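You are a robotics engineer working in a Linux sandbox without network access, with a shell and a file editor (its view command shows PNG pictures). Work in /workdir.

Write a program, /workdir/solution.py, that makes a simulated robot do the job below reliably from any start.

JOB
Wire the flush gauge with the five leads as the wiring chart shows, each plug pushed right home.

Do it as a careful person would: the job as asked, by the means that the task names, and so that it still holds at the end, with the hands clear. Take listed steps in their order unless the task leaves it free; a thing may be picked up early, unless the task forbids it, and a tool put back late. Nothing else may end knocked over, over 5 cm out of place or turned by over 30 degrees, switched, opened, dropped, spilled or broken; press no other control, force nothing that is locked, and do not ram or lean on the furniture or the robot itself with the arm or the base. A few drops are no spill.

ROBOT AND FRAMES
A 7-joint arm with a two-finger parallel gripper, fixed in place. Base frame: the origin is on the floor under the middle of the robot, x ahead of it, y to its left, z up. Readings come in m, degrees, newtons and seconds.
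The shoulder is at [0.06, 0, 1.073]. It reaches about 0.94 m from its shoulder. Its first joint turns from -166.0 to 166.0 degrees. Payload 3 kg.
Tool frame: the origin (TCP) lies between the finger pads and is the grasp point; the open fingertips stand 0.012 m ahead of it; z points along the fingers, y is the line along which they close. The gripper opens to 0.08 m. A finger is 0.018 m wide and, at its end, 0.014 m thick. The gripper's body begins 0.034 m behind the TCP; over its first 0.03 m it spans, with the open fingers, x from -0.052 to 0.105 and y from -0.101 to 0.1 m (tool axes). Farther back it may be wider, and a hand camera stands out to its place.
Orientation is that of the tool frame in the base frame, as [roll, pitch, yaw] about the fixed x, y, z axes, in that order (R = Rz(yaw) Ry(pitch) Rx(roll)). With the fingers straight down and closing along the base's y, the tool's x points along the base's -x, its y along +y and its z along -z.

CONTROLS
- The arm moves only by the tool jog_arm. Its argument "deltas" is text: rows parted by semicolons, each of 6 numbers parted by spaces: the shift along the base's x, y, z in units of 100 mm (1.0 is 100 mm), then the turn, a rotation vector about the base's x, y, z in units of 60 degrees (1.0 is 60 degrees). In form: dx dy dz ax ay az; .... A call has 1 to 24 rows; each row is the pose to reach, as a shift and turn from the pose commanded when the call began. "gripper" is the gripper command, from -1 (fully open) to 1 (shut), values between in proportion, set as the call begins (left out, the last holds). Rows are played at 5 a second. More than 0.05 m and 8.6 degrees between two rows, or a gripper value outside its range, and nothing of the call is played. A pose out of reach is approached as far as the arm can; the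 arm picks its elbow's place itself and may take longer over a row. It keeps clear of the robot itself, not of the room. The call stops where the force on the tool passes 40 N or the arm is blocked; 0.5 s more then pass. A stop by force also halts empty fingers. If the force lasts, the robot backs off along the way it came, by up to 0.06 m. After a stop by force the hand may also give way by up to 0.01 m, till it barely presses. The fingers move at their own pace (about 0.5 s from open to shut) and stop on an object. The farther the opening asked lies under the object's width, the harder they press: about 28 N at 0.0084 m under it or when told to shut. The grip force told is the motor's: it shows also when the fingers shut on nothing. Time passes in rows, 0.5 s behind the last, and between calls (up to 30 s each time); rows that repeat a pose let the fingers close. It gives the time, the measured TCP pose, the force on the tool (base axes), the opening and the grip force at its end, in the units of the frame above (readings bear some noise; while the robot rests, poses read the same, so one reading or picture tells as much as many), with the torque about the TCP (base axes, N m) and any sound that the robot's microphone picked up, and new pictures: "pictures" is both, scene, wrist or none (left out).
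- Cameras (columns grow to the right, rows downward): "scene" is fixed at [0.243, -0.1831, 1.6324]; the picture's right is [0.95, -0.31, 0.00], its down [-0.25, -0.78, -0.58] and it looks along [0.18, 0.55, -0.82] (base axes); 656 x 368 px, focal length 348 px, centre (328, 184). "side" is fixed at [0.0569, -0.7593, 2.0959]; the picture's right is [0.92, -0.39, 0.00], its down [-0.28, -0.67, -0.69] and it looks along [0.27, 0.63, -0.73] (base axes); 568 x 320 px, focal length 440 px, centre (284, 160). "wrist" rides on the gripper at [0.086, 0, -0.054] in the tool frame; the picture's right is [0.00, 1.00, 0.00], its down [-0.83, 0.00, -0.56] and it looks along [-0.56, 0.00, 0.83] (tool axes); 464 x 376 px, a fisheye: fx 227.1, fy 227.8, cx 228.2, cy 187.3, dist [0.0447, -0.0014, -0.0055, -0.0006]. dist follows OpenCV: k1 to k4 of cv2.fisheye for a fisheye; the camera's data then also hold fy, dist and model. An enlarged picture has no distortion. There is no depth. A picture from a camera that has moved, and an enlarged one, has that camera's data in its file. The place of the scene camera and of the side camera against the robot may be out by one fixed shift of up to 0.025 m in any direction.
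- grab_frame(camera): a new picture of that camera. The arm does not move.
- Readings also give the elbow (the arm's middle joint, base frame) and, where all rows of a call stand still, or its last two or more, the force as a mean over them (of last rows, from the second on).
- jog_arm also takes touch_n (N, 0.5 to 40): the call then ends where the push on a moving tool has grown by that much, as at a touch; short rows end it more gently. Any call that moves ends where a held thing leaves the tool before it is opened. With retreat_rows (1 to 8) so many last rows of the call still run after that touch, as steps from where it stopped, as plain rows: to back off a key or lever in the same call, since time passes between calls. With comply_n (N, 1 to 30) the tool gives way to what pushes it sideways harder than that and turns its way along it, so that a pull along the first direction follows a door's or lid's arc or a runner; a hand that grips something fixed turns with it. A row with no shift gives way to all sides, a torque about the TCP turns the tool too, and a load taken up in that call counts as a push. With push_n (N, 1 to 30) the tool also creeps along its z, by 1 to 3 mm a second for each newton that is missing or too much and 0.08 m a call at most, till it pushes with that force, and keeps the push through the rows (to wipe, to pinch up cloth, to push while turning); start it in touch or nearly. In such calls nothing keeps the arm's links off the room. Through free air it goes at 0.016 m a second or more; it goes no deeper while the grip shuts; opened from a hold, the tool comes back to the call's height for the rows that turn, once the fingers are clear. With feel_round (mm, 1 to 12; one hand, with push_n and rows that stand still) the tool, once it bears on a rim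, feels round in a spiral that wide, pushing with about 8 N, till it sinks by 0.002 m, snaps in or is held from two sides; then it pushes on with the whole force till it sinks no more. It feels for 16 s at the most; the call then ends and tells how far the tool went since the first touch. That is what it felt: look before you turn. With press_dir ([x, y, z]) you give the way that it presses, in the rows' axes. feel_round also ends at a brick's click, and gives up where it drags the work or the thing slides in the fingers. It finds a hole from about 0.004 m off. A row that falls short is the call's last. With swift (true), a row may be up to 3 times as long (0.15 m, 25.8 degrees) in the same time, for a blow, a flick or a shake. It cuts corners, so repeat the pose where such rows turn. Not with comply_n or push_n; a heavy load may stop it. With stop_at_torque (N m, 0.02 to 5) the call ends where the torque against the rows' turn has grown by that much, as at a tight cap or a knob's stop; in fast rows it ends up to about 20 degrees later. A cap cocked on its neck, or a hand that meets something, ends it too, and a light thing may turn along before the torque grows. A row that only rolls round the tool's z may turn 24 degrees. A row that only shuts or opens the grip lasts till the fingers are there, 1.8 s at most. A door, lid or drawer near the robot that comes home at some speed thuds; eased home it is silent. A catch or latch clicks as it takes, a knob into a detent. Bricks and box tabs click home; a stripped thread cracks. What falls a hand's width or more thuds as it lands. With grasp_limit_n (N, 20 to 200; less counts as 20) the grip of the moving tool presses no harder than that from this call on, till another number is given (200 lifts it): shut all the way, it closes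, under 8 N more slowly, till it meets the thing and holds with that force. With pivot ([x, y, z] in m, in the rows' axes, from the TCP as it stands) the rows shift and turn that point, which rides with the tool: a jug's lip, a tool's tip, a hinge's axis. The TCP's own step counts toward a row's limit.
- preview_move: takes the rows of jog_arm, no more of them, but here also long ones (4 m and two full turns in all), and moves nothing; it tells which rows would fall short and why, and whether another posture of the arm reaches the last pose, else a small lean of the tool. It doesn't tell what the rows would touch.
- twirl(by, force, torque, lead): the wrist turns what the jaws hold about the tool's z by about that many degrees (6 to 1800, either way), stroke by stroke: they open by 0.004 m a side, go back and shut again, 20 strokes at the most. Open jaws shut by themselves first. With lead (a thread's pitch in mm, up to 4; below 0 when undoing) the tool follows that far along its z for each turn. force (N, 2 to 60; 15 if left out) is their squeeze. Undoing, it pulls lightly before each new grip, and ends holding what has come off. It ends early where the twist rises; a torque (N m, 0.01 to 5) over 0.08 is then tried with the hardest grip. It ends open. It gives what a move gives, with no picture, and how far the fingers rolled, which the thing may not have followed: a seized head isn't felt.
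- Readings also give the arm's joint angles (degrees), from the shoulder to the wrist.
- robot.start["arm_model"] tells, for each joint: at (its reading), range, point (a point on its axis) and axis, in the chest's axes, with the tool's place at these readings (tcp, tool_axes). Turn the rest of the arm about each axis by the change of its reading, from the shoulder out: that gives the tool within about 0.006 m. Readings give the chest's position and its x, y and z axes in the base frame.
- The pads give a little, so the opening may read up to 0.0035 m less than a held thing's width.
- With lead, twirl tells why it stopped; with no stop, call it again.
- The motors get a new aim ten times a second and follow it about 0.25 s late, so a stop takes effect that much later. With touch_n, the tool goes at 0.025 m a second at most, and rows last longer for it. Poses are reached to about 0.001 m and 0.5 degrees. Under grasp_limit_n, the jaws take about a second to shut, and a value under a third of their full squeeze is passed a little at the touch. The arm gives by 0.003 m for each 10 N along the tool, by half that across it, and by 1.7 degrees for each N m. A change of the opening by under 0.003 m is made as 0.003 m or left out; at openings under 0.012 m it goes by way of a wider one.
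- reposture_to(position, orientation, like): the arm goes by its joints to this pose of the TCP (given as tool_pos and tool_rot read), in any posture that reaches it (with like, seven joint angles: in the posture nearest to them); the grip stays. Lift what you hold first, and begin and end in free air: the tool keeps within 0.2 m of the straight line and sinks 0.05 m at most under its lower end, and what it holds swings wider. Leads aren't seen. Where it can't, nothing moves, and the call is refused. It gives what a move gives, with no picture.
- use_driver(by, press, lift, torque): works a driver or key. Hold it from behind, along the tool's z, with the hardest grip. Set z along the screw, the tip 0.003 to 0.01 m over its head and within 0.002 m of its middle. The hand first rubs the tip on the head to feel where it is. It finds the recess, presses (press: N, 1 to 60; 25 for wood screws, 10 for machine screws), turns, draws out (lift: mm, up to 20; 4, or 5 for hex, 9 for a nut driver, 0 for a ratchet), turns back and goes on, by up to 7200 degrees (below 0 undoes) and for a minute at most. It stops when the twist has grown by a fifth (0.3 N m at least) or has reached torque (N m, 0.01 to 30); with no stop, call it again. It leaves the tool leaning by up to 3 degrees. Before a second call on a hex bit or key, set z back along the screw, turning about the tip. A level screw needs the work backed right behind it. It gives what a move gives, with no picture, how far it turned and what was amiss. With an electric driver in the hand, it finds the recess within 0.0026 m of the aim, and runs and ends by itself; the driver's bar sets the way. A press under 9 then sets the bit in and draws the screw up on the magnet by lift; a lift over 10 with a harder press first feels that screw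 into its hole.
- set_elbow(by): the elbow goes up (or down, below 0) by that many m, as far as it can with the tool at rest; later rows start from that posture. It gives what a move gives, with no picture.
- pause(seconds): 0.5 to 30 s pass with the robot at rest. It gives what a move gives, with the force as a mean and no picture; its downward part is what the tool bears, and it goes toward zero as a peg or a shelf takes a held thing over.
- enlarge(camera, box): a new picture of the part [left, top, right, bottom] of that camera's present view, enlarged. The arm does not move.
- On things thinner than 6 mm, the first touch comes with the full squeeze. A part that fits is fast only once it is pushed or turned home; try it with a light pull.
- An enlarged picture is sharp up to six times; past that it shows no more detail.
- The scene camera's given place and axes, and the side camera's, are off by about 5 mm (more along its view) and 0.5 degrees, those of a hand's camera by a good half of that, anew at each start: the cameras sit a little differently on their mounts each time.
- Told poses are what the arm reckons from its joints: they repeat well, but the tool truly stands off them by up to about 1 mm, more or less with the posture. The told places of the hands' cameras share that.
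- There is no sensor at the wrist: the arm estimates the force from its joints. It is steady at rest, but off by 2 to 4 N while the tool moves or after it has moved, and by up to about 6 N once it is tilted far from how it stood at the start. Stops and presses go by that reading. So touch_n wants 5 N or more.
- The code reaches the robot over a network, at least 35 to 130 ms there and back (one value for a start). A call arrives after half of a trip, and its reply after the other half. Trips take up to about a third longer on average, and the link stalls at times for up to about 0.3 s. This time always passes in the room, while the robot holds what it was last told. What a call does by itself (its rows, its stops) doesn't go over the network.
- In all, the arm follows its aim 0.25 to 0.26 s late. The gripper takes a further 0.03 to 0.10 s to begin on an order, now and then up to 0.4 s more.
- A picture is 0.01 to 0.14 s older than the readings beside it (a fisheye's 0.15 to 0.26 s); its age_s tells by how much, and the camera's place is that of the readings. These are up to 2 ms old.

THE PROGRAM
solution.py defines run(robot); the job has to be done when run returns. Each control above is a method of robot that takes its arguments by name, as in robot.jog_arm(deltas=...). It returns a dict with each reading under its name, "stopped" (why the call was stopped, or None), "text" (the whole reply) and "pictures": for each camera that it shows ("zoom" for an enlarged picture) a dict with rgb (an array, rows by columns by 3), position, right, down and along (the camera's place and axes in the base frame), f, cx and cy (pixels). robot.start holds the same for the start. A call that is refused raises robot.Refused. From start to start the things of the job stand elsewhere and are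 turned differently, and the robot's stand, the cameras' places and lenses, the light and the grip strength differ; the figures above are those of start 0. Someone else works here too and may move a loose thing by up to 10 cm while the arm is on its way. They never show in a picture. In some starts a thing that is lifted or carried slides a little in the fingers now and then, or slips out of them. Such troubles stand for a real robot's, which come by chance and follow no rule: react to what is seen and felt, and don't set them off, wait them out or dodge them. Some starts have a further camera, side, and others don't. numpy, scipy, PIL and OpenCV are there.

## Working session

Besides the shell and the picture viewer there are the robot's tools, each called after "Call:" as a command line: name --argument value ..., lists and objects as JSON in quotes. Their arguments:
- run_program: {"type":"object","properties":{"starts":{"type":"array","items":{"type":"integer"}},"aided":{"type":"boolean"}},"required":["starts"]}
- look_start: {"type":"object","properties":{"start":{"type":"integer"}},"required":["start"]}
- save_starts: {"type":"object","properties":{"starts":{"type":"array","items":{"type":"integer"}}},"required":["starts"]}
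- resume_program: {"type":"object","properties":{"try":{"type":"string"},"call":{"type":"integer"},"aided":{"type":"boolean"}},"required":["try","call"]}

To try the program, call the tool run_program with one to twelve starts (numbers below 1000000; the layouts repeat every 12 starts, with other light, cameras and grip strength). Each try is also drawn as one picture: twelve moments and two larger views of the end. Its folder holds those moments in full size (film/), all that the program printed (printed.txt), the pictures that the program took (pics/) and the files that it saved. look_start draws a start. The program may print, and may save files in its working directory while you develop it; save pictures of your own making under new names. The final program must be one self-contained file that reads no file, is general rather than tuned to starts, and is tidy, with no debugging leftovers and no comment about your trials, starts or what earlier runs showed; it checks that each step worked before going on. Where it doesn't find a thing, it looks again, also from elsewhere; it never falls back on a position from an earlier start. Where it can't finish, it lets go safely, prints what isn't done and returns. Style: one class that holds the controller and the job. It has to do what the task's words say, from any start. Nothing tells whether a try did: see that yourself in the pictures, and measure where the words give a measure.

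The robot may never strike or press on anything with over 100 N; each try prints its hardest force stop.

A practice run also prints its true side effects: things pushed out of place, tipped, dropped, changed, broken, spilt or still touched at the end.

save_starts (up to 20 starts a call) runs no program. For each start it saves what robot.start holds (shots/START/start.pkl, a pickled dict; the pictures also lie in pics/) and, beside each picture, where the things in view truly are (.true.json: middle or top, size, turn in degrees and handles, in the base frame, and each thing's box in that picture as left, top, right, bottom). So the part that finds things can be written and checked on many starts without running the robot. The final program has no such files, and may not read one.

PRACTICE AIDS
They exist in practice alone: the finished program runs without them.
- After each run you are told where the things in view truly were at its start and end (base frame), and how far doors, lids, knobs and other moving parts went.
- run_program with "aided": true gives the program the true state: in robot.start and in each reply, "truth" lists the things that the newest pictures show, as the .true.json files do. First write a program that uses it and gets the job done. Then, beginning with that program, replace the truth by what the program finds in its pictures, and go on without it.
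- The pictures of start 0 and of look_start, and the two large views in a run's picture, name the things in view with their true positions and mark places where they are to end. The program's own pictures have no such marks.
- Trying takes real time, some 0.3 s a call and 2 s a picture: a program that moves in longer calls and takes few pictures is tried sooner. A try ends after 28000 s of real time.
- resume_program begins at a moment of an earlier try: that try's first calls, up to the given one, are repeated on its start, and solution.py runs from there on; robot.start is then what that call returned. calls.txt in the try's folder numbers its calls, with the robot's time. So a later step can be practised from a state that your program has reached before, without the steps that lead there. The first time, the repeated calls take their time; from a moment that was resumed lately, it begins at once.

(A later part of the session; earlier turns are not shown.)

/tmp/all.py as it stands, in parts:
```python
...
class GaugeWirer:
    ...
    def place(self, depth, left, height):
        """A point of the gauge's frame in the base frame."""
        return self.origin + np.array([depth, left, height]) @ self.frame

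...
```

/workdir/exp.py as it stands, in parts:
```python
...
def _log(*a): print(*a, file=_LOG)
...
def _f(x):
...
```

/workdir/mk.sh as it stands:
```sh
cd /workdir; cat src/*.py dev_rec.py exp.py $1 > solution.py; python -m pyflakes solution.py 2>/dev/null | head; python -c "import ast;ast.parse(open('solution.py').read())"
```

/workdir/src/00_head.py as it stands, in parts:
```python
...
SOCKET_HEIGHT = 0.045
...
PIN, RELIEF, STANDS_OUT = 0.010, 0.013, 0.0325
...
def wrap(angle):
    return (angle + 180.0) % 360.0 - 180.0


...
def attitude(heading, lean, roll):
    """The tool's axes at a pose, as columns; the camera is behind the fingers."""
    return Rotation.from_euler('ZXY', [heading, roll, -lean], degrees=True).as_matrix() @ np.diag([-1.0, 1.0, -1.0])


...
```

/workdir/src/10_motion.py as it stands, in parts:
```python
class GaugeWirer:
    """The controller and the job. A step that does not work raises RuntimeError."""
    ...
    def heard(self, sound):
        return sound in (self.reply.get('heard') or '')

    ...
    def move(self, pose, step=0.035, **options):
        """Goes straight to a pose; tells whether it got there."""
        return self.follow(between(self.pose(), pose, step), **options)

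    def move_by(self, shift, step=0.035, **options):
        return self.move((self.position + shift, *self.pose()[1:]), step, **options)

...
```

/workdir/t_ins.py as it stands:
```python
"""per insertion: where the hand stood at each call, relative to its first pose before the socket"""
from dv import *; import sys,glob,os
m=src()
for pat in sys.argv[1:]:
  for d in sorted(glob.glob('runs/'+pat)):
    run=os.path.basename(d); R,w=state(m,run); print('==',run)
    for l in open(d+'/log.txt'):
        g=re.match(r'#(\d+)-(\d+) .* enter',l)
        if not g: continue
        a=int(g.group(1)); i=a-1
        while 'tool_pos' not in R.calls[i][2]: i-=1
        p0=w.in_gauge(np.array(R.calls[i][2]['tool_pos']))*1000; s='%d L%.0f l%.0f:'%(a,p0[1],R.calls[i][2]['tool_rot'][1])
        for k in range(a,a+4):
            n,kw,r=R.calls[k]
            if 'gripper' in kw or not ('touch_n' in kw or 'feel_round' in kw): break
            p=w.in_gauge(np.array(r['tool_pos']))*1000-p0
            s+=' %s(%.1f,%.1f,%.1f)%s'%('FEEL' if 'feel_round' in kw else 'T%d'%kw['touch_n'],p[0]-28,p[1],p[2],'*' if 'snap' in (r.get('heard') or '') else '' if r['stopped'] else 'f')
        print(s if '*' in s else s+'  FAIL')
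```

Call:
run_program --starts '[1,3,9,10]' --aided true

```text
start 1: the program ran to its end; ended at 460 s after 208 calls; force stops 0; side effects: none; picture: runs/026_start1/film.png
truly, at the start (base frame, m): red lead middle [0.32, 0.344, 0.743]; red plug middle [0.355, 0.637, 0.747], turned -5.0 degrees; red plug middle [0.304, 0.05, 0.747], turned 174.0 degrees; yellow lead middle [0.344, 0.413, 0.743]; yellow plug middle [0.304, 0.705, 0.747], turned 7.0 degrees; yellow plug middle [0.387, 0.121, 0.747], turned -172.0 degrees; green lead middle [0.426, 0.363, 0.743]; green plug middle [0.41, 0.659, 0.747], turned 3.0 degrees; green plug middle [0.444, 0.068, 0.747], turned -177.0 degrees; blue lead middle [0.497, 0.193, 0.743]; blue plug middle [0.468, 0.488, 0.747], turned 6.0 degrees; blue plug middle [0.526, -0.101, 0.747], turned -174.0 degrees; black lead middle [0.556, 0.346, 0.743]; black plug middle [0.578, 0.641, 0.746], turned -4.0 degrees; black plug middle [0.534, 0.051, 0.746], turned 176.0 degrees; wiring chart middle [0.895, 0.329, 0.946], turned -90.0 degrees
truly, at the end (base frame, m): red lead middle [0.321, 0.346, 0.743]; red plug middle [0.354, 0.639, 0.748], turned -10.0 degrees; red plug middle [0.303, 0.05, 0.748], turned 175.0 degrees; yellow lead middle [0.345, 0.412, 0.743]; yellow plug middle [0.305, 0.705, 0.748], turned 7.0 degrees; yellow plug middle [0.39, 0.12, 0.748], turned -175.0 degrees; green lead middle [0.42, 0.363, 0.743]; green plug middle [0.388, 0.657, 0.748], turned 8.0 degrees; green plug middle [0.443, 0.068, 0.748], turned -177.0 degrees; blue lead middle [0.415, 0.159, 0.749]; blue plug middle [0.587, 0.34, 0.785], turned -89.0 degrees; blue plug middle [0.379, -0.12, 0.748], turned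 177.0 degrees; black lead middle [0.448, 0.095, 0.758]; black plug middle [0.586, 0.24, 0.785], turned -90.0 degrees; black plug middle [0.586, -0.06, 0.786], turned -90.0 degrees; wiring chart middle [0.895, 0.329, 0.946], turned -90.0 degrees
Stopped: CAP
Not done: the red lead has 0 of its 2 plugs in.
Not done: the yellow lead has 0 of its 2 plugs in.
Not done: the green lead has 0 of its 2 plugs in.
Not done: the blue lead has 1 of its 2 plugs in.

start 3: the program ran to its end; ended at 417 s after 203 calls; force stops 0; side effects: none; picture: runs/026_start3/film.png
truly, at the start (base frame, m): red lead middle [0.361, 0.194, 0.743]; red plug middle [0.358, 0.49, 0.747], turned 1.0 degrees; red plug middle [0.364, -0.101, 0.747], turned -180.0 degrees; yellow lead middle [0.456, 0.277, 0.743]; yellow plug middle [0.424, 0.568, 0.747], turned 6.0 degrees; yellow plug middle [0.491, -0.008, 0.747], turned -156.0 degrees; green lead middle [0.477, 0.121, 0.743]; green plug middle [0.466, 0.414, 0.748], turned -2.0 degrees; green plug middle [0.487, -0.172, 0.747], turned -175.0 degrees; blue lead middle [0.558, 0.206, 0.743]; blue plug middle [0.578, 0.501, 0.747], turned -4.0 degrees; blue plug middle [0.538, -0.09, 0.747], turned 176.0 degrees; black lead middle [0.589, 0.082, 0.743]; black plug middle [0.593, 0.377, 0.746], turned -1.0 degrees; black plug middle [0.584, -0.214, 0.746], turned 179.0 degrees
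truly, at the end (base frame, m): red lead middle [0.35, 0.195, 0.743]; red plug middle [0.358, 0.49, 0.748], turned 1.0 degrees; red plug middle [0.364, -0.1, 0.748], turned -171.0 degrees; yellow lead middle [0.455, 0.276, 0.743]; yellow plug middle [0.424, 0.568, 0.748], turned 7.0 degrees; yellow plug middle [0.482, -0.012, 0.748], turned -161.0 degrees; green lead middle [0.473, 0.121, 0.743]; green plug middle [0.465, 0.414, 0.748], turned -3.0 degrees; green plug middle [0.486, -0.173, 0.748], turned -174.0 degrees; blue lead middle [0.554, 0.206, 0.743]; blue plug middle [0.579, 0.5, 0.748], turned -4.0 degrees; blue plug middle [0.537, -0.09, 0.748], turned 176.0 degrees; black lead middle [0.471, -0.04, 0.75]; black plug middle [0.528, -0.261, 0.746], turned -106.0 degrees; black plug middle [0.636, 0.14, 0.785], turned -90.0 degrees
Trying again: the black plug did not go home
Stopped: CAP
Not done: the red lead has 0 of its 2 plugs in.
Not done: the yellow lead has 0 of its 2 plugs in.
Not done: the green lead has 0 of its 2 plugs in.
Not done: the blue lead has 0 of its 2 plugs in.
Not done: the black lead has 1 of its 2 plugs in.

start 9: the program ran to its end; ended at 481 s after 206 calls; force stops 0; side effects: none; picture: runs/026_start9/film.png
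truly, at the start (base frame, m): red lead middle [0.282, 0.198, 0.743]; red plug middle [0.29, 0.494, 0.747], turned -2.0 degrees; red plug middle [0.273, -0.098, 0.747], turned 178.0 degrees; yellow lead middle [0.36, 0.348, 0.743]; yellow plug middle [0.39, 0.643, 0.747], turned -6.0 degrees; yellow plug middle [0.333, 0.054, 0.747], turned 174.0 degrees; green lead middle [0.458, 0.275, 0.743]; green plug middle [0.407, 0.565, 0.747], turned 11.0 degrees; green plug middle [0.523, -0.012, 0.747], turned -166.0 degrees; blue lead middle [0.397, 0.182, 0.743]; blue plug middle [0.395, 0.477, 0.747], turned 0.0 degrees; blue plug middle [0.4, -0.114, 0.747], turned -180.0 degrees; black lead middle [0.494, 0.093, 0.742]; black plug middle [0.489, 0.387, 0.746], turned 1.0 degrees; black plug middle [0.497, -0.201, 0.746], turned -179.0 degrees
truly, at the end (base frame, m): red lead middle [0.282, 0.198, 0.743]; red plug middle [0.29, 0.494, 0.747], turned -2.0 degrees; red plug middle [0.273, -0.098, 0.747], turned 178.0 degrees; yellow lead middle [0.36, 0.348, 0.743]; yellow plug middle [0.391, 0.643, 0.748], turned -6.0 degrees; yellow plug middle [0.332, 0.054, 0.748], turned 175.0 degrees; green lead middle [0.371, 0.028, 0.749]; green plug middle [0.536, 0.19, 0.786], turned -90.0 degrees; green plug middle [0.345, -0.251, 0.748], turned 176.0 degrees; blue lead middle [0.395, 0.182, 0.743]; blue plug middle [0.393, 0.478, 0.748], turned -1.0 degrees; blue plug middle [0.4, -0.114, 0.748], turned -179.0 degrees; black lead middle [0.401, -0.002, 0.756]; black plug middle [0.536, -0.16, 0.785], turned -90.0 degrees; black plug middle [0.536, 0.14, 0.785], turned -90.0 degrees; wiring chart middle [0.857, 0.317, 0.946], turned -87.0 degrees
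Trying again: the black plug is no longer where it was
Stopped: CAP
Not done: the red lead has 0 of its 2 plugs in.
Not done: the yellow lead has 0 of its 2 plugs in.
Not done: the green lead has 1 of its 2 plugs in.
Not done: the blue lead has 0 of its 2 plugs in.

start 10: the program ran to its end; ended at 485 s after 215 calls; force stops 0; side effects: none; picture: runs/026_start10/film.png
truly, at the start (base frame, m): red lead middle [0.252, 0.394, 0.743]; red plug middle [0.258, 0.69, 0.747], turned -1.0 degrees; red plug middle [0.246, 0.099, 0.747], turned 179.0 degrees; yellow lead middle [0.452, 0.502, 0.748]; yellow plug middle [0.371, 0.781, 0.747], turned -177.0 degrees; yellow plug middle [0.525, 0.225, 0.747], turned -2.0 degrees; green lead middle [0.448, 0.197, 0.743]; green plug middle [0.48, 0.484, 0.747], turned -23.0 degrees; green plug middle [0.439, -0.098, 0.747], turned 175.0 degrees; blue lead middle [0.47, 0.34, 0.743]; blue plug middle [0.524, 0.629, 0.747], turned -6.0 degrees; blue plug middle [0.43, 0.049, 0.747], turned 178.0 degrees; black lead middle [0.532, 0.409, 0.743]; black plug middle [0.537, 0.704, 0.746], turned 1.0 degrees; black plug middle [0.525, 0.113, 0.746], turned 179.0 degrees
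truly, at the end (base frame, m): red lead middle [0.236, 0.392, 0.742]; red plug middle [0.258, 0.687, 0.748], turned -1.0 degrees; red plug middle [0.239, 0.103, 0.748], turned -161.0 degrees; yellow lead middle [0.437, 0.497, 0.746]; yellow plug middle [0.373, 0.784, 0.748], turned -179.0 degrees; yellow plug middle [0.524, 0.217, 0.748], turned 12.0 degrees; green lead middle [0.444, 0.197, 0.743]; green plug middle [0.48, 0.485, 0.748], turned -23.0 degrees; green plug middle [0.438, -0.098, 0.748], turned 175.0 degrees; blue lead middle [0.465, 0.34, 0.743]; blue plug middle [0.518, 0.63, 0.748], turned -5.0 degrees; blue plug middle [0.427, 0.049, 0.748], turned -179.0 degrees; black lead middle [0.386, 0.128, 0.749]; black plug middle [0.536, 0.24, 0.785], turned -90.0 degrees; black plug middle [0.387, -0.107, 0.748], turned 162.0 degrees; wiring chart middle [0.876, 0.37, 0.946], turned -91.0 degrees
Trying again: the black plug did not go home
Stopped: CAP
Not done: the red lead has 0 of its 2 plugs in.
Not done: the yellow lead has 0 of its 2 plugs in.
Not done: the green lead has 0 of its 2 plugs in.
Not done: the blue lead has 0 of its 2 plugs in.
Not done: the black lead has 1 of its 2 plugs in.
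```

```bash
cd /workdir; for r in 1 3 9 10; do echo == $r; python lg.py 026_start$r 0 999 f | grep -v " scan " | cut -c1-210; done; sed -i "s/.\* enter'/.* (?:enter|insert)'/" t_ins.py; python t_ins.py '026*'
```

```text
== 1
#41 t57 CHOICE drag black <G(-36,164,12) h90 l0 o20 ->None>
#41-41 t57 drag_goal <P(-276.0,204.0,12.0) h90 l0>
! #46 (-35.6,163.5,12.4) h90 l-0 F[-1.7, -0.7, -0.2] w0.0197 TOUCH
#44-50 t76 take at (-35.4,163.5,13.6) F[-0.8, -0.6, -0.7] w0.0026
#70 t113 CHOICE drag black <G(-204,10,12) h150 l0 o25 ->None>
#70-70 t113 drag_goal <P(-264.0,130.0,12.0) h150 l0>
! #75 (-203.7,9.7,12.7) h150 l0 F[-0.6, -1.0, 0.1] w0.0244 TOUCH
#73-79 t132 take at (-203.8,9.8,13.8) F[-0.7, -1.0, -1.2] w0.0023
#98 t166 CHOICE connect black <G(-179,299,16) h25 l14 o28 ->-0.1>
#98-103 t178 side_view h115 l14
#107-109 t187 sight <black(-175.7,299.4,7.5) h22.8 p-5.5 s0.78> from <black(-176.0,300.0,7.2) h25.1 s0.91> TRUE bla(-180,299,9) h23 t85
#109-113 t195 take at (-179.2,298.6,15.6) F[-1.6, 0.2, -0.2] w0.0182
#113-121 t255 draw_out landing (-220,-530,7)
! #124 (-19.4,-99.7,52.4) h-0 l19 F[-12.1, -3.0, -2.2] w0.0182 snap
#123-125 t268 insert True at (-19.4,-99.7,52.4) F[-12.1, -3.0, -2.2] w0.0182
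#141 t294 CHOICE connect black <G(-170,-504,17) h-55 l28 o28 ->-0.4>
#141-146 t303 side_view h35 l14
#150-152 t313 sight <black(-170.5,-517.3,6.6) h-63.7 s0.79> from <black(-163.0,-514.0,7.2) h-54.9 s0.74> TRUE bla(-170,-517,7) h-64 t90
#152-156 t322 take at (-175.8,-506.5,20.2) F[0.8, 0.9, -0.4] w0.018
! #158 (-39.5,-400.5,58.7) h0 l28 F[-1.6, -0.5, -1.3] w0.018 TOUCH
! #159 (-30.0,-398.6,60.0) h0 l25 F[-0.9, 0.5, -2.1] w0.018 stopped in row 5: it sank and bears again, or is held from two sides snap
#158-160 t337 insert True at (-30.0,-398.6,60.0) F[-0.9, 0.5, -2.1] w0.018
#176 t360 CHOICE connect blue <G(-138,150,16) h90 l14 o23 ->0.0>
#176-181 t368 side_view h0 l14
#185-187 t377 sight <blue(-137.3,152.8,7.0) h89.2 p0.5 s0.86> from <blue(-138.0,153.0,7.2) h90.1 s0.94> TRUE blu(-140,152,8) h89 t90
#187-191 t385 take at (-137.2,150.2,15.7) F[-1.5, -0.7, -2.5] w0.0137
#191-199 t439 draw_out landing (-200,-440,7)
! #201 (-26.2,-0.0,52.8) h0 l13 F[-0.3, -0.4, -2.6] w0.0137 TOUCH
! #202 (-19.3,0.0,52.9) h0 l13 F[-16.2, -3.2, 1.5] w0.0137 snap
#201-203 t452 insert True at (-19.3,0.0,52.9) F[-16.2, -3.2, 1.5] w0.0137
#1-206 work TROUBLE CAP | at (-15.6,-0.5,102.7) w0.0227
== 3
#41 t56 CHOICE drag black <G(-68,-255,12) h90 l0 o20 ->None>
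#41-41 t56 drag_goal <P(-268.0,-255.0,12.0) h90 l0>
#44-52 t76 take at (-68.2,-254.6,13.4) F[-0.3, -0.5, 0.6] w0.0027
#71 t112 CHOICE drag black <G(-216,-340,12) h135 l0 o20 ->None>
#71-71 t112 drag_goal <P(-276.0,-220.0,12.0) h135 l0>
#74-82 t134 take at (-216.1,-339.4,13.4) F[-1.7, -0.2, 1.0] w0.0024
#101 t168 CHOICE connect black <G(-213,-279,15) h-30 l7 o28 ->-0.1>
#101-106 t181 side_view h60 l14
#110-112 t190 sight <black(-203.6,-285.3,6.6) h-31.5 s0.82> from <black(-203.0,-285.0,7.2) h-30.0 s0.90> TRUE bla(-205,-285,6) h-31 t90
#112-116 t198 take at (-214.0,-279.6,15.3) F[0.2, -0.8, 1.6] w0.0183
#116-123 t250 draw_out landing (-250,-530,7)
! #125 (-36.5,-99.7,53.4) h0 l7 F[-3.4, -1.2, 0.1] w0.018 TOUCH
! #126 (-29.3,-99.6,53.5) h0 l7 F[-20.1, -2.7, 4.9] w0.018 snap
#125-127 t264 insert True at (-29.3,-99.6,53.5) F[-20.1, -2.7, 4.9] w0.018
#143 t288 CHOICE drag black <G(-298,-425,12) h90 l0 o20 ->None>
#143-143 t288 drag_goal <P(-218.0,-365.0,12.0) h90 l0>
#146-154 t307 take at (-298.2,-424.7,13.1) F[-0.3, 2.3, -0.5] w0.0027
#172 t338 CHOICE connect black <G(-222,-420,17) h-65 l28 o28 ->-0.4>
#172-177 t346 side_view h25 l14
#181-183 t357 sight <black(-220.0,-444.0,6.6) h-73.6 s0.79> from <black(-217.0,-431.0,7.2) h-65.0 s0.67> TRUE bla(-220,-445,6) h-74 t90
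#183-187 t366 take at (-222.9,-433.0,19.7) F[-0.3, 0.6, 2.1] w0.018
! #189 (-38.0,-399.9,57.6) h0 l28 F[-0.1, 0.4, -0.5] w0.018 TOUCH
#189-192 t396 insert False at (-29.3,-402.7,62.4) F[-29.1, 10.4, 6.2] w0.0183
#192-193 t400 pull_out
#187-193 plug_in TROUBLE the black plug did not go home | at (-48.0,-405.0,61.7) w0.0183
! #196 (-138.0,-495.3,22.3) h1 l28 F[-2.0, -1.3, 1.7] w0.0183 TOUCH
#193-201 t414 lay at (-137.7,-495.3,73.5) F[-1.1, 0.2, -2.0] w0.0432
#193-201 t414 put_away
#1-201 work TROUBLE CAP | at (-137.7,-495.3,73.5) w0.0432
== 9
#41 t60 CHOICE drag black <G(-60,-313,12) h-45 l0 o32 ->None>
#41-41 t60 drag_goal <P(-180.0,-193.0,12.0) h-45 l0>
! #46 (-60.3,-313.2,13.4) h-45 l-0 F[-0.9, 1.1, 1.0] w0.0321 TOUCH
#44-50 t78 take at (-60.1,-313.2,14.5) F[-1.1, 0.7, -1.0] w0.0031
#69 t113 CHOICE connect black <G(-100,-295,16) h-40 l14 o28 ->-0.1>
#69-74 t124 side_view h50 l14
#78-80 t134 sight <black(-97.7,-297.3,6.6) h-41.3 s0.83> from <black(-98.0,-297.0,7.2) h-40.0 s0.86> TRUE bla(-99,-297,7) h-41 t90
#80-84 t143 take at (-100.1,-295.0,15.6) F[-0.4, 0.2, 0.7] w0.0184
#84-91 t195 draw_out landing (-210,-540,7)
! #93 (-29.9,-99.9,53.9) h-0 l14 F[-1.8, 0.0, -0.8] w0.0184 TOUCH
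! #94 (-20.3,-100.9,54.4) h0 l13 F[-2.5, -0.5, -0.2] w0.0184 stopped in row 5: it sank and bears again, or is held from two sides snap
#93-95 t209 insert True at (-20.3,-100.9,54.4) F[-2.5, -0.5, -0.2] w0.0184
#111 t235 CHOICE connect black <G(-208,-461,17) h-100 l28 o28 ->-0.4>
#111-116 t247 side_view h170 l14
#120-122 t262 sight <black(-217.1,-468.8,6.2) h-80.1 p14.7 s0.39> from <black(-210.0,-473.0,7.2) h-100.0 s0.59> TRUE bla(-219,-500,7) h-105 t90
#111-122 aim TROUBLE the black plug is no longer where it was | at (-207.9,-461.2,66.4) w0.0274
#122-124 t270 put_away
#137 t291 CHOICE connect black <G(-216,-487,17) h-105 l28 o28 ->-0.4>
#137-142 t302 side_view h165 l14
#146-148 t316 sight <black(-219.5,-501.7,6.7) h-105.2 p-1.6 s0.79> from <black(-219.0,-499.0,7.2) h-105.0 s0.95> TRUE bla(-219,-500,7) h-105 t90
#148-152 t325 take at (-216.6,-490.2,17.3) F[0.5, 0.7, 0.8] w0.0182
! #155 (-36.4,-400.3,54.9) h0 l30 F[-3.6, -0.3, -0.8] w0.0182 TOUCH
! #156 (-28.8,-400.8,55.3) h0 l29 F[-14.9, 0.6, 0.3] w0.0182 snap
#155-157 t343 insert True at (-28.8,-400.8,55.3) F[-14.9, 0.6, 0.3] w0.0182
#173 t368 CHOICE connect green <G(-144,280,16) h85 l14 o23 ->-0.05>
#173-178 t375 side_view h-5 l14
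#182-184 t384 sight <green(-144.4,284.2,7.9) h86.8 s0.87> from <green(-144.0,283.0,7.2) h85.0 s0.93> TRUE gre(-145,282,9) h87 t90
#184-188 t393 take at (-144.0,281.7,15.3) F[-0.6, -0.2, -0.3] w0.0138
#188-196 t450 draw_out landing (-210,-490,7)
! #198 (-27.8,-49.9,51.9) h-0 l14 F[-6.7, -6.2, 6.8] w0.0138 TOUCH
! #199 (-21.8,-51.4,55.2) h1 l13 F[-1.6, 0.4, -1.3] w0.0138 stopped in row 5: it sank and bears again, or is held from two sides
! #200 (-16.3,-51.3,53.4) h1 l12 F[-21.9, 0.8, 1.2] w0.0139 snap
#198-201 t473 insert True at (-16.3,-51.3,53.4) F[-21.9, 0.8, 1.2] w0.0139
#1-204 work TROUBLE CAP | at (-14.4,-51.0,104.8) w0.023
== 10
#41 t57 CHOICE drag black <G(-29,-164,12) h90 l0 o20 ->None>
#41-41 t57 drag_goal <P(-269.0,-84.0,12.0) h90 l0>
#44-54 t80 take at (-29.2,-164.2,13.9) F[0.6, 0.2, -0.1] w0.0026
! #55 (-75.3,-149.2,33.7) h90 l0 F[1.1, 0.7, 0.4] w0.0026 TOUCH
! #56 (-74.9,-149.9,24.2) h89 l0 F[1.0, 0.3, 0.6] w0.0026 TOUCH
#72 t109 CHOICE drag black <G(-67,-132,14) h30 l18 o36 ->None>
#72-72 t109 drag_goal <P(-287.0,-52.0,14.2) h30 l0>
#75-84 t130 take at (-67.2,-131.7,16.0) F[0.3, 0.0, -1.9] w0.0024
#104 t168 CHOICE drag black <G(-247,-20,12) h45 l0 o19 ->None>
#104-104 t168 drag_goal <P(-147.0,100.0,12.0) h45 l0>
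! #109 (-246.4,-20.1,13.1) h45 l-0 F[-0.6, 0.6, -1.6] w0.0194 TOUCH
#107-113 t185 take at (-246.7,-19.9,14.0) F[-0.5, 0.4, -2.1] w0.0031
#132 t218 CHOICE connect black <G(-258,-2,16) h225 l14 o28 ->-0.1>
#132-137 t229 side_view h-45 l14
#141-143 t242 sight <black(-262.1,-1.1,6.2) h-136.9 p-1.0 s0.78> from <black(-260.0,-4.0,7.2) h-134.9 s0.88> TRUE bla(-261,0,7) h-137 t90
#143-147 t251 take at (-259.6,0.9,15.7) F[-0.3, -0.4, -0.9] w0.0183
#147-155 t305 draw_out landing (-180,-540,7)
! #157 (-30.1,-99.3,54.1) h-0 l16 F[-0.1, -0.5, -0.6] w0.0183 TOUCH
! #158 (-25.0,-99.4,51.7) h-0 l15 F[-2.1, -0.6, 0.7] w0.0183 stopped in row 5: it sank and bears again, or is held from two sides
! #159 (-24.8,-99.4,51.8) h0 l14 F[-0.2, -0.5, -1.0] w0.0183 TOUCH
#157-160 t328 insert False at (-24.8,-99.4,51.8) F[-0.2, -0.5, -1.0] w0.0183
#160-161 t331 pull_out
#147-161 plug_in TROUBLE the black plug did not go home | at (-52.3,-99.3,51.5) w0.0183
! #164 (-212.4,-89.1,17.4) h0 l15 F[-0.1, -0.2, 0.5] w0.0183 TOUCH
#161-169 t347 lay at (-212.0,-89.4,68.4) F[0.1, 0.1, -2.5] w0.0431
#161-169 t347 put_away
#182 t366 CHOICE connect black <G(-161,-507,16) h-95 l14 o28 ->-0.1>
#182-187 t379 side_view h175 l14
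#191-193 t393 sight <black(-160.8,-505.7,6.9) h-93.7 p-0.5 s0.77> from <black(-161.0,-510.0,7.2) h-94.9 s0.91> TRUE bla(-160,-503,7) h-94 t90
#193-197 t401 take at (-160.8,-503.4,15.4) F[0.5, -0.2, 0.2] w0.0183
#197-205 t456 draw_out landing (-170,-480,7)
! #208 (-18.3,-99.5,53.4) h0 l14 F[2.8, 1.6, 1.2] w0.0183 TOUCH
! #209 (-15.6,-99.2,55.4) h-0 l12 F[-2.6, 0.3, 1.4] w0.0183 stopped in row 5: it sank and bears again, or is held from two sides snap
#207-210 t477 insert True at (-15.6,-99.2,55.4) F[-2.6, 0.3, 1.4] w0.0183
#1-213 work TROUBLE CAP | at (-22.0,-99.3,105.3) w0.0273
== 026_start1
123 L-100 l19: T8(-5.7,-0.3,0.4)f T20(2.1,-0.0,0.1)*
158 L-400 l28: T8(-10.6,-1.0,-0.5) FEEL(-1.1,0.9,0.8)*
201 L-0 l14: T8(-6.9,0.3,-1.7) T20(0.0,0.4,-1.6)*
== 026_start10
157 L-100 l15: T8(-10.0,0.9,-0.7) FEEL(-4.9,0.8,-3.1) T26(-4.7,0.8,-3.0)  FAIL
207 L-100 l15: T8(-5.2,0.4,-0.6)f T20(1.5,0.6,0.1) FEEL(4.2,0.9,2.1)*
== 026_start3
125 L-101 l7: T8(-7.2,0.9,-0.7) T20(-0.0,1.0,-0.6)*
189 L-400 l28: T8(-9.7,0.5,-0.6) FEEL(-6.5,-1.3,4.2)f T26(-1.0,-2.3,4.2)f  FAIL
== 026_start9
93 L-100 l14: T8(-9.6,0.1,0.4) FEEL(0.0,-0.9,0.9)*
155 L-400 l30: T8(-7.2,0.1,-0.5) T20(0.4,-0.4,-0.1)*
198 L-50 l14: T8(-9.1,0.2,-0.6) FEEL(-3.1,-1.3,2.7) T26(2.4,-1.2,0.9)*
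```

```bash
cd /workdir && cat > x_ins.py <<'E'

def _x_insert(self, home):
    global _W; _W = self
    F = self.frame; colour = [p.colour for p in self.plugged.values()][-1]
    left = list(self.plugged)[-1]
    tip = self.place(PIN, left, SOCKET_HEIGHT)
    def truth():
        T = [t for t in self.robot.grab_frame(camera='wrist')['truth'] if 'plug' in t['name'] and colour in t['name']]
        if not T: return '?'
        t = min(T, key=lambda t: np.linalg.norm(t['centre'] - self.position))
        return '%s h%.0f t%s' % (((t['centre'] - self.position) @ F.T * 1000).round(1), wrap(t['yaw'] + 90), t['tilt'])
    def pose(gap, dy=0, dz=0, dp=0, dh=0, dr=0):
        ang = (home[1] + dh, home[2] + dp, home[3] + dr)
        held = (tip - home[0]) @ attitude(*home[1:])
        return tip + np.array([-gap, dy / 1000, dz / 1000]) @ F - attitude(*ang) @ held, *ang
    def at(p): return '%s%s' % (((self.position - p[0]) @ F.T * 1000).round(1), '*' if self.heard('snap') else '' if self.reply['stopped'] else 'f')
    def back():
        gap = (home[0] - self.position) @ F[0]
        self.move_by(-(0.016 - gap) * F[0], 0.003)
    _log('X home', _f(home), 'truth-tcp', truth(), 'expected', ((self.plugged[left].middle - home[0]) @ F.T * 1000).round(1))
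    trials = [dict()] + [dict(dz=s * d) for d in (0.8, 1.6, 2.4) for s in (1, -1)] + [dict(dy=s * d) for d in (0.8, 1.6, 2.4) for s in (1, -1)]
    trials += [dict(dr=4), dict(dr=-4), dict(dh=3), dict(dh=-3), dict(dp=4), dict(dp=-4), dict(dp=8), dict(dp=-8), dict()]
    for n, k in enumerate(trials):
        h = pose(0.0, **k)
        self.move(pose(0.016, **k), 0.002); s = 'pre' + at(h)
        self.move(pose(0.005, **k), 0.0015, touch_n=8.0); s += ' T8' + at(h)
        if (h[0] - self.position) @ F[0] < 0.0086 or n % 3 == 0:
            self.move_by(0.012 * F[0], 0.001, touch_n=20.0); s += ' T20' + at(h) + ' l%.1f' % (self.lean - h[2])
        back()
        _log('X', k, s, 'pop' if self.heard('pop') else '', truth() if n % 4 == 0 or n > 12 else '')
    raise RuntimeError('CAP')
GaugeWirer.insert = _x_insert
GaugeWirer.put_away = lambda self, c: (_ for _ in ()).throw(RuntimeError('done'))
E
sh mk.sh x_ins.py
```

```text
(no output)
```

Call:
run_program --starts '[4,7,16,19]' --aided true

```text
start 4: the program ran to its end; ended at 362 s after 170 calls; force stops 0; side effects: none; picture: runs/027_start4/film.png
truly, at the start (base frame, m): red lead middle [0.338, 0.403, 0.743]; red plug middle [0.291, 0.695, 0.747], turned 10.0 degrees; red plug middle [0.384, 0.111, 0.747], turned -174.0 degrees; yellow lead middle [0.444, 0.424, 0.743]; yellow plug middle [0.398, 0.716, 0.747], turned 10.0 degrees; yellow plug middle [0.5, 0.133, 0.747], turned -173.0 degrees; green lead middle [0.356, 0.143, 0.743]; green plug middle [0.385, 0.438, 0.747], turned -4.0 degrees; green plug middle [0.337, -0.152, 0.747], turned 175.0 degrees; blue lead middle [0.4, 0.285, 0.743]; blue plug middle [0.403, 0.58, 0.747], turned -1.0 degrees; blue plug middle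 [0.396, -0.011, 0.747], turned 179.0 degrees; black lead middle [0.483, 0.354, 0.743]; black plug middle [0.514, 0.645, 0.746], turned -3.0 degrees; black plug middle [0.443, 0.063, 0.746], turned 173.0 degrees
truly, at the end (base frame, m): red lead middle [0.337, 0.403, 0.743]; red plug middle [0.29, 0.695, 0.748], turned 10.0 degrees; red plug middle [0.375, 0.109, 0.748], turned -174.0 degrees; yellow lead middle [0.442, 0.424, 0.743]; yellow plug middle [0.398, 0.716, 0.748], turned 10.0 degrees; yellow plug middle [0.499, 0.134, 0.748], turned -168.0 degrees; green lead middle [0.356, 0.143, 0.743]; green plug middle [0.385, 0.438, 0.748], turned -4.0 degrees; green plug middle [0.337, -0.152, 0.748], turned 175.0 degrees; blue lead middle [0.4, 0.285, 0.743]; blue plug middle [0.404, 0.58, 0.748], turned -1.0 degrees; blue plug middle [0.395, -0.011, 0.748], turned 179.0 degrees; black lead middle [0.413, 0.044, 0.745]; black plug middle [0.413, -0.241, 0.746], turned 175.0 degrees; black plug middle [0.527, 0.222, 0.749], turned -98.0 degrees; wiring chart middle [0.864, 0.33, 0.946], turned -90.0 degrees
Trying again: CAP
Stopped: done
Not done: the red lead has 0 of its 2 plugs in.
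Not done: the yellow lead has 0 of its 2 plugs in.
Not done: the green lead has 0 of its 2 plugs in.
Not done: the blue lead has 0 of its 2 plugs in.
Not done: the black lead has 1 of its 2 plugs in.

start 7: the program ran to its end; ended at 326 s after 166 calls; force stops 0; side effects: none; picture: runs/027_start7/film.png
truly, at the start (base frame, m): red lead middle [0.26, 0.288, 0.743]; red plug middle [0.253, 0.584, 0.747], turned 1.0 degrees; red plug middle [0.267, -0.008, 0.747], turned -179.0 degrees; yellow lead middle [0.399, 0.308, 0.743]; yellow plug middle [0.357, 0.601, 0.747], turned 8.0 degrees; yellow plug middle [0.443, 0.016, 0.747], turned -172.0 degrees; green lead middle [0.341, 0.219, 0.743]; green plug middle [0.385, 0.511, 0.748], turned -9.0 degrees; green plug middle [0.303, -0.075, 0.747], turned 173.0 degrees; blue lead middle [0.46, 0.111, 0.743]; blue plug middle [0.438, 0.406, 0.747], turned 4.0 degrees; blue plug middle [0.483, -0.184, 0.747], turned -176.0 degrees; black lead middle [0.499, 0.21, 0.743]; black plug middle [0.474, 0.504, 0.746], turned 5.0 degrees; black plug middle [0.523, -0.085, 0.746], turned -175.0 degrees
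truly, at the end (base frame, m): red lead middle [0.26, 0.288, 0.743]; red plug middle [0.253, 0.584, 0.747], turned 1.0 degrees; red plug middle [0.267, -0.008, 0.747], turned -179.0 degrees; yellow lead middle [0.399, 0.308, 0.743]; yellow plug middle [0.357, 0.601, 0.748], turned 8.0 degrees; yellow plug middle [0.443, 0.016, 0.748], turned -172.0 degrees; green lead middle [0.339, 0.219, 0.743]; green plug middle [0.384, 0.511, 0.748], turned -9.0 degrees; green plug middle [0.301, -0.074, 0.748], turned 177.0 degrees; blue lead middle [0.46, 0.111, 0.743]; blue plug middle [0.438, 0.406, 0.747], turned 4.0 degrees; blue plug middle [0.482, -0.184, 0.748], turned -176.0 degrees; black lead middle [0.361, -0.002, 0.744]; black plug middle [0.526, 0.158, 0.749], turned -94.0 degrees; black plug middle [0.359, -0.277, 0.746], turned -174.0 degrees; wiring chart middle [0.851, 0.269, 0.946], turned -92.0 degrees
Trying again: CAP
Stopped: done
Not done: the red lead has 0 of its 2 plugs in.
Not done: the yellow lead has 0 of its 2 plugs in.
Not done: the green lead has 0 of its 2 plugs in.
Not done: the blue lead has 0 of its 2 plugs in.
Not done: the black lead has 1 of its 2 plugs in.

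start 16: the program ran to its end; ended at 337 s after 170 calls; force stops 0; side effects: none; picture: runs/027_start16/film.png
truly, at the start (base frame, m): red lead middle [0.338, 0.403, 0.743]; red plug middle [0.291, 0.695, 0.747], turned 10.0 degrees; red plug middle [0.384, 0.111, 0.747], turned -174.0 degrees; yellow lead middle [0.444, 0.424, 0.743]; yellow plug middle [0.398, 0.716, 0.747], turned 10.0 degrees; yellow plug middle [0.5, 0.133, 0.747], turned -173.0 degrees; green lead middle [0.356, 0.143, 0.743]; green plug middle [0.385, 0.438, 0.747], turned -4.0 degrees; green plug middle [0.337, -0.152, 0.747], turned 175.0 degrees; blue lead middle [0.4, 0.285, 0.743]; blue plug middle [0.403, 0.58, 0.747], turned -1.0 degrees; blue plug middle [0.396, -0.011, 0.747], turned 179.0 degrees; black lead middle [0.483, 0.354, 0.743]; black plug middle [0.514, 0.645, 0.746], turned -3.0 degrees; black plug middle [0.443, 0.063, 0.746], turned 173.0 degrees
truly, at the end (base frame, m): red lead middle [0.338, 0.403, 0.743]; red plug middle [0.291, 0.695, 0.748], turned 10.0 degrees; red plug middle [0.383, 0.111, 0.748], turned -172.0 degrees; yellow lead middle [0.442, 0.424, 0.743]; yellow plug middle [0.398, 0.716, 0.748], turned 10.0 degrees; yellow plug middle [0.498, 0.133, 0.748], turned -167.0 degrees; green lead middle [0.356, 0.143, 0.743]; green plug middle [0.385, 0.438, 0.747], turned -4.0 degrees; green plug middle [0.337, -0.152, 0.748], turned 175.0 degrees; blue lead middle [0.4, 0.285, 0.743]; blue plug middle [0.404, 0.58, 0.748], turned -1.0 degrees; blue plug middle [0.395, -0.011, 0.748], turned 179.0 degrees; black lead middle [0.416, 0.065, 0.745]; black plug middle [0.428, -0.216, 0.746], turned 180.0 degrees; black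 plug middle [0.528, 0.198, 0.748], turned -117.0 degrees; wiring chart middle [0.864, 0.33, 0.946], turned -90.0 degrees
Trying again: CAP
Stopped: done
Not done: the red lead has 0 of its 2 plugs in.
Not done: the yellow lead has 0 of its 2 plugs in.
Not done: the green lead has 0 of its 2 plugs in.
Not done: the blue lead has 0 of its 2 plugs in.
Not done: the black lead has 1 of its 2 plugs in.

start 19: the program ran to its end; ended at 335 s after 171 calls; force stops 0; side effects: none; picture: runs/027_start19/film.png
truly, at the start (base frame, m): red lead middle [0.26, 0.288, 0.743]; red plug middle [0.253, 0.583, 0.747], turned 1.0 degrees; red plug middle [0.267, -0.008, 0.747], turned -179.0 degrees; yellow lead middle [0.399, 0.308, 0.743]; yellow plug middle [0.357, 0.601, 0.747], turned 8.0 degrees; yellow plug middle [0.443, 0.015, 0.747], turned -172.0 degrees; green lead middle [0.341, 0.219, 0.743]; green plug middle [0.385, 0.511, 0.748], turned -9.0 degrees; green plug middle [0.302, -0.075, 0.747], turned 173.0 degrees; blue lead middle [0.46, 0.111, 0.743]; blue plug middle [0.439, 0.406, 0.747], turned 4.0 degrees; blue plug middle [0.483, -0.184, 0.747], turned -176.0 degrees; black lead middle [0.499, 0.209, 0.743]; black plug middle [0.474, 0.504, 0.746], turned 5.0 degrees; black plug middle [0.523, -0.085, 0.746], turned -175.0 degrees; wiring chart middle [0.851, 0.268, 0.946], turned -92.0 degrees
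truly, at the end (base frame, m): red lead middle [0.26, 0.288, 0.743]; red plug middle [0.253, 0.583, 0.747], turned 1.0 degrees; red plug middle [0.267, -0.008, 0.747], turned -179.0 degrees; yellow lead middle [0.399, 0.308, 0.743]; yellow plug middle [0.357, 0.601, 0.748], turned 8.0 degrees; yellow plug middle [0.443, 0.015, 0.748], turned -172.0 degrees; green lead middle [0.338, 0.219, 0.743]; green plug middle [0.384, 0.511, 0.748], turned -11.0 degrees; green plug middle [0.301, -0.074, 0.748], turned 178.0 degrees; blue lead middle [0.46, 0.111, 0.743]; blue plug middle [0.438, 0.406, 0.747], turned 3.0 degrees; blue plug middle [0.482, -0.184, 0.748], turned -176.0 degrees; black lead middle [0.355, -0.001, 0.744]; black plug middle [0.525, 0.147, 0.75], turned -101.0 degrees; black plug middle [0.322, -0.275, 0.746], turned 174.0 degrees; wiring chart middle [0.851, 0.268, 0.946], turned -92.0 degrees
Trying again: CAP
Stopped: done
Not done: the red lead has 0 of its 2 plugs in.
Not done: the yellow lead has 0 of its 2 plugs in.
Not done: the green lead has 0 of its 2 plugs in.
Not done: the blue lead has 0 of its 2 plugs in.
Not done: the black lead has 1 of its 2 plugs in.
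```

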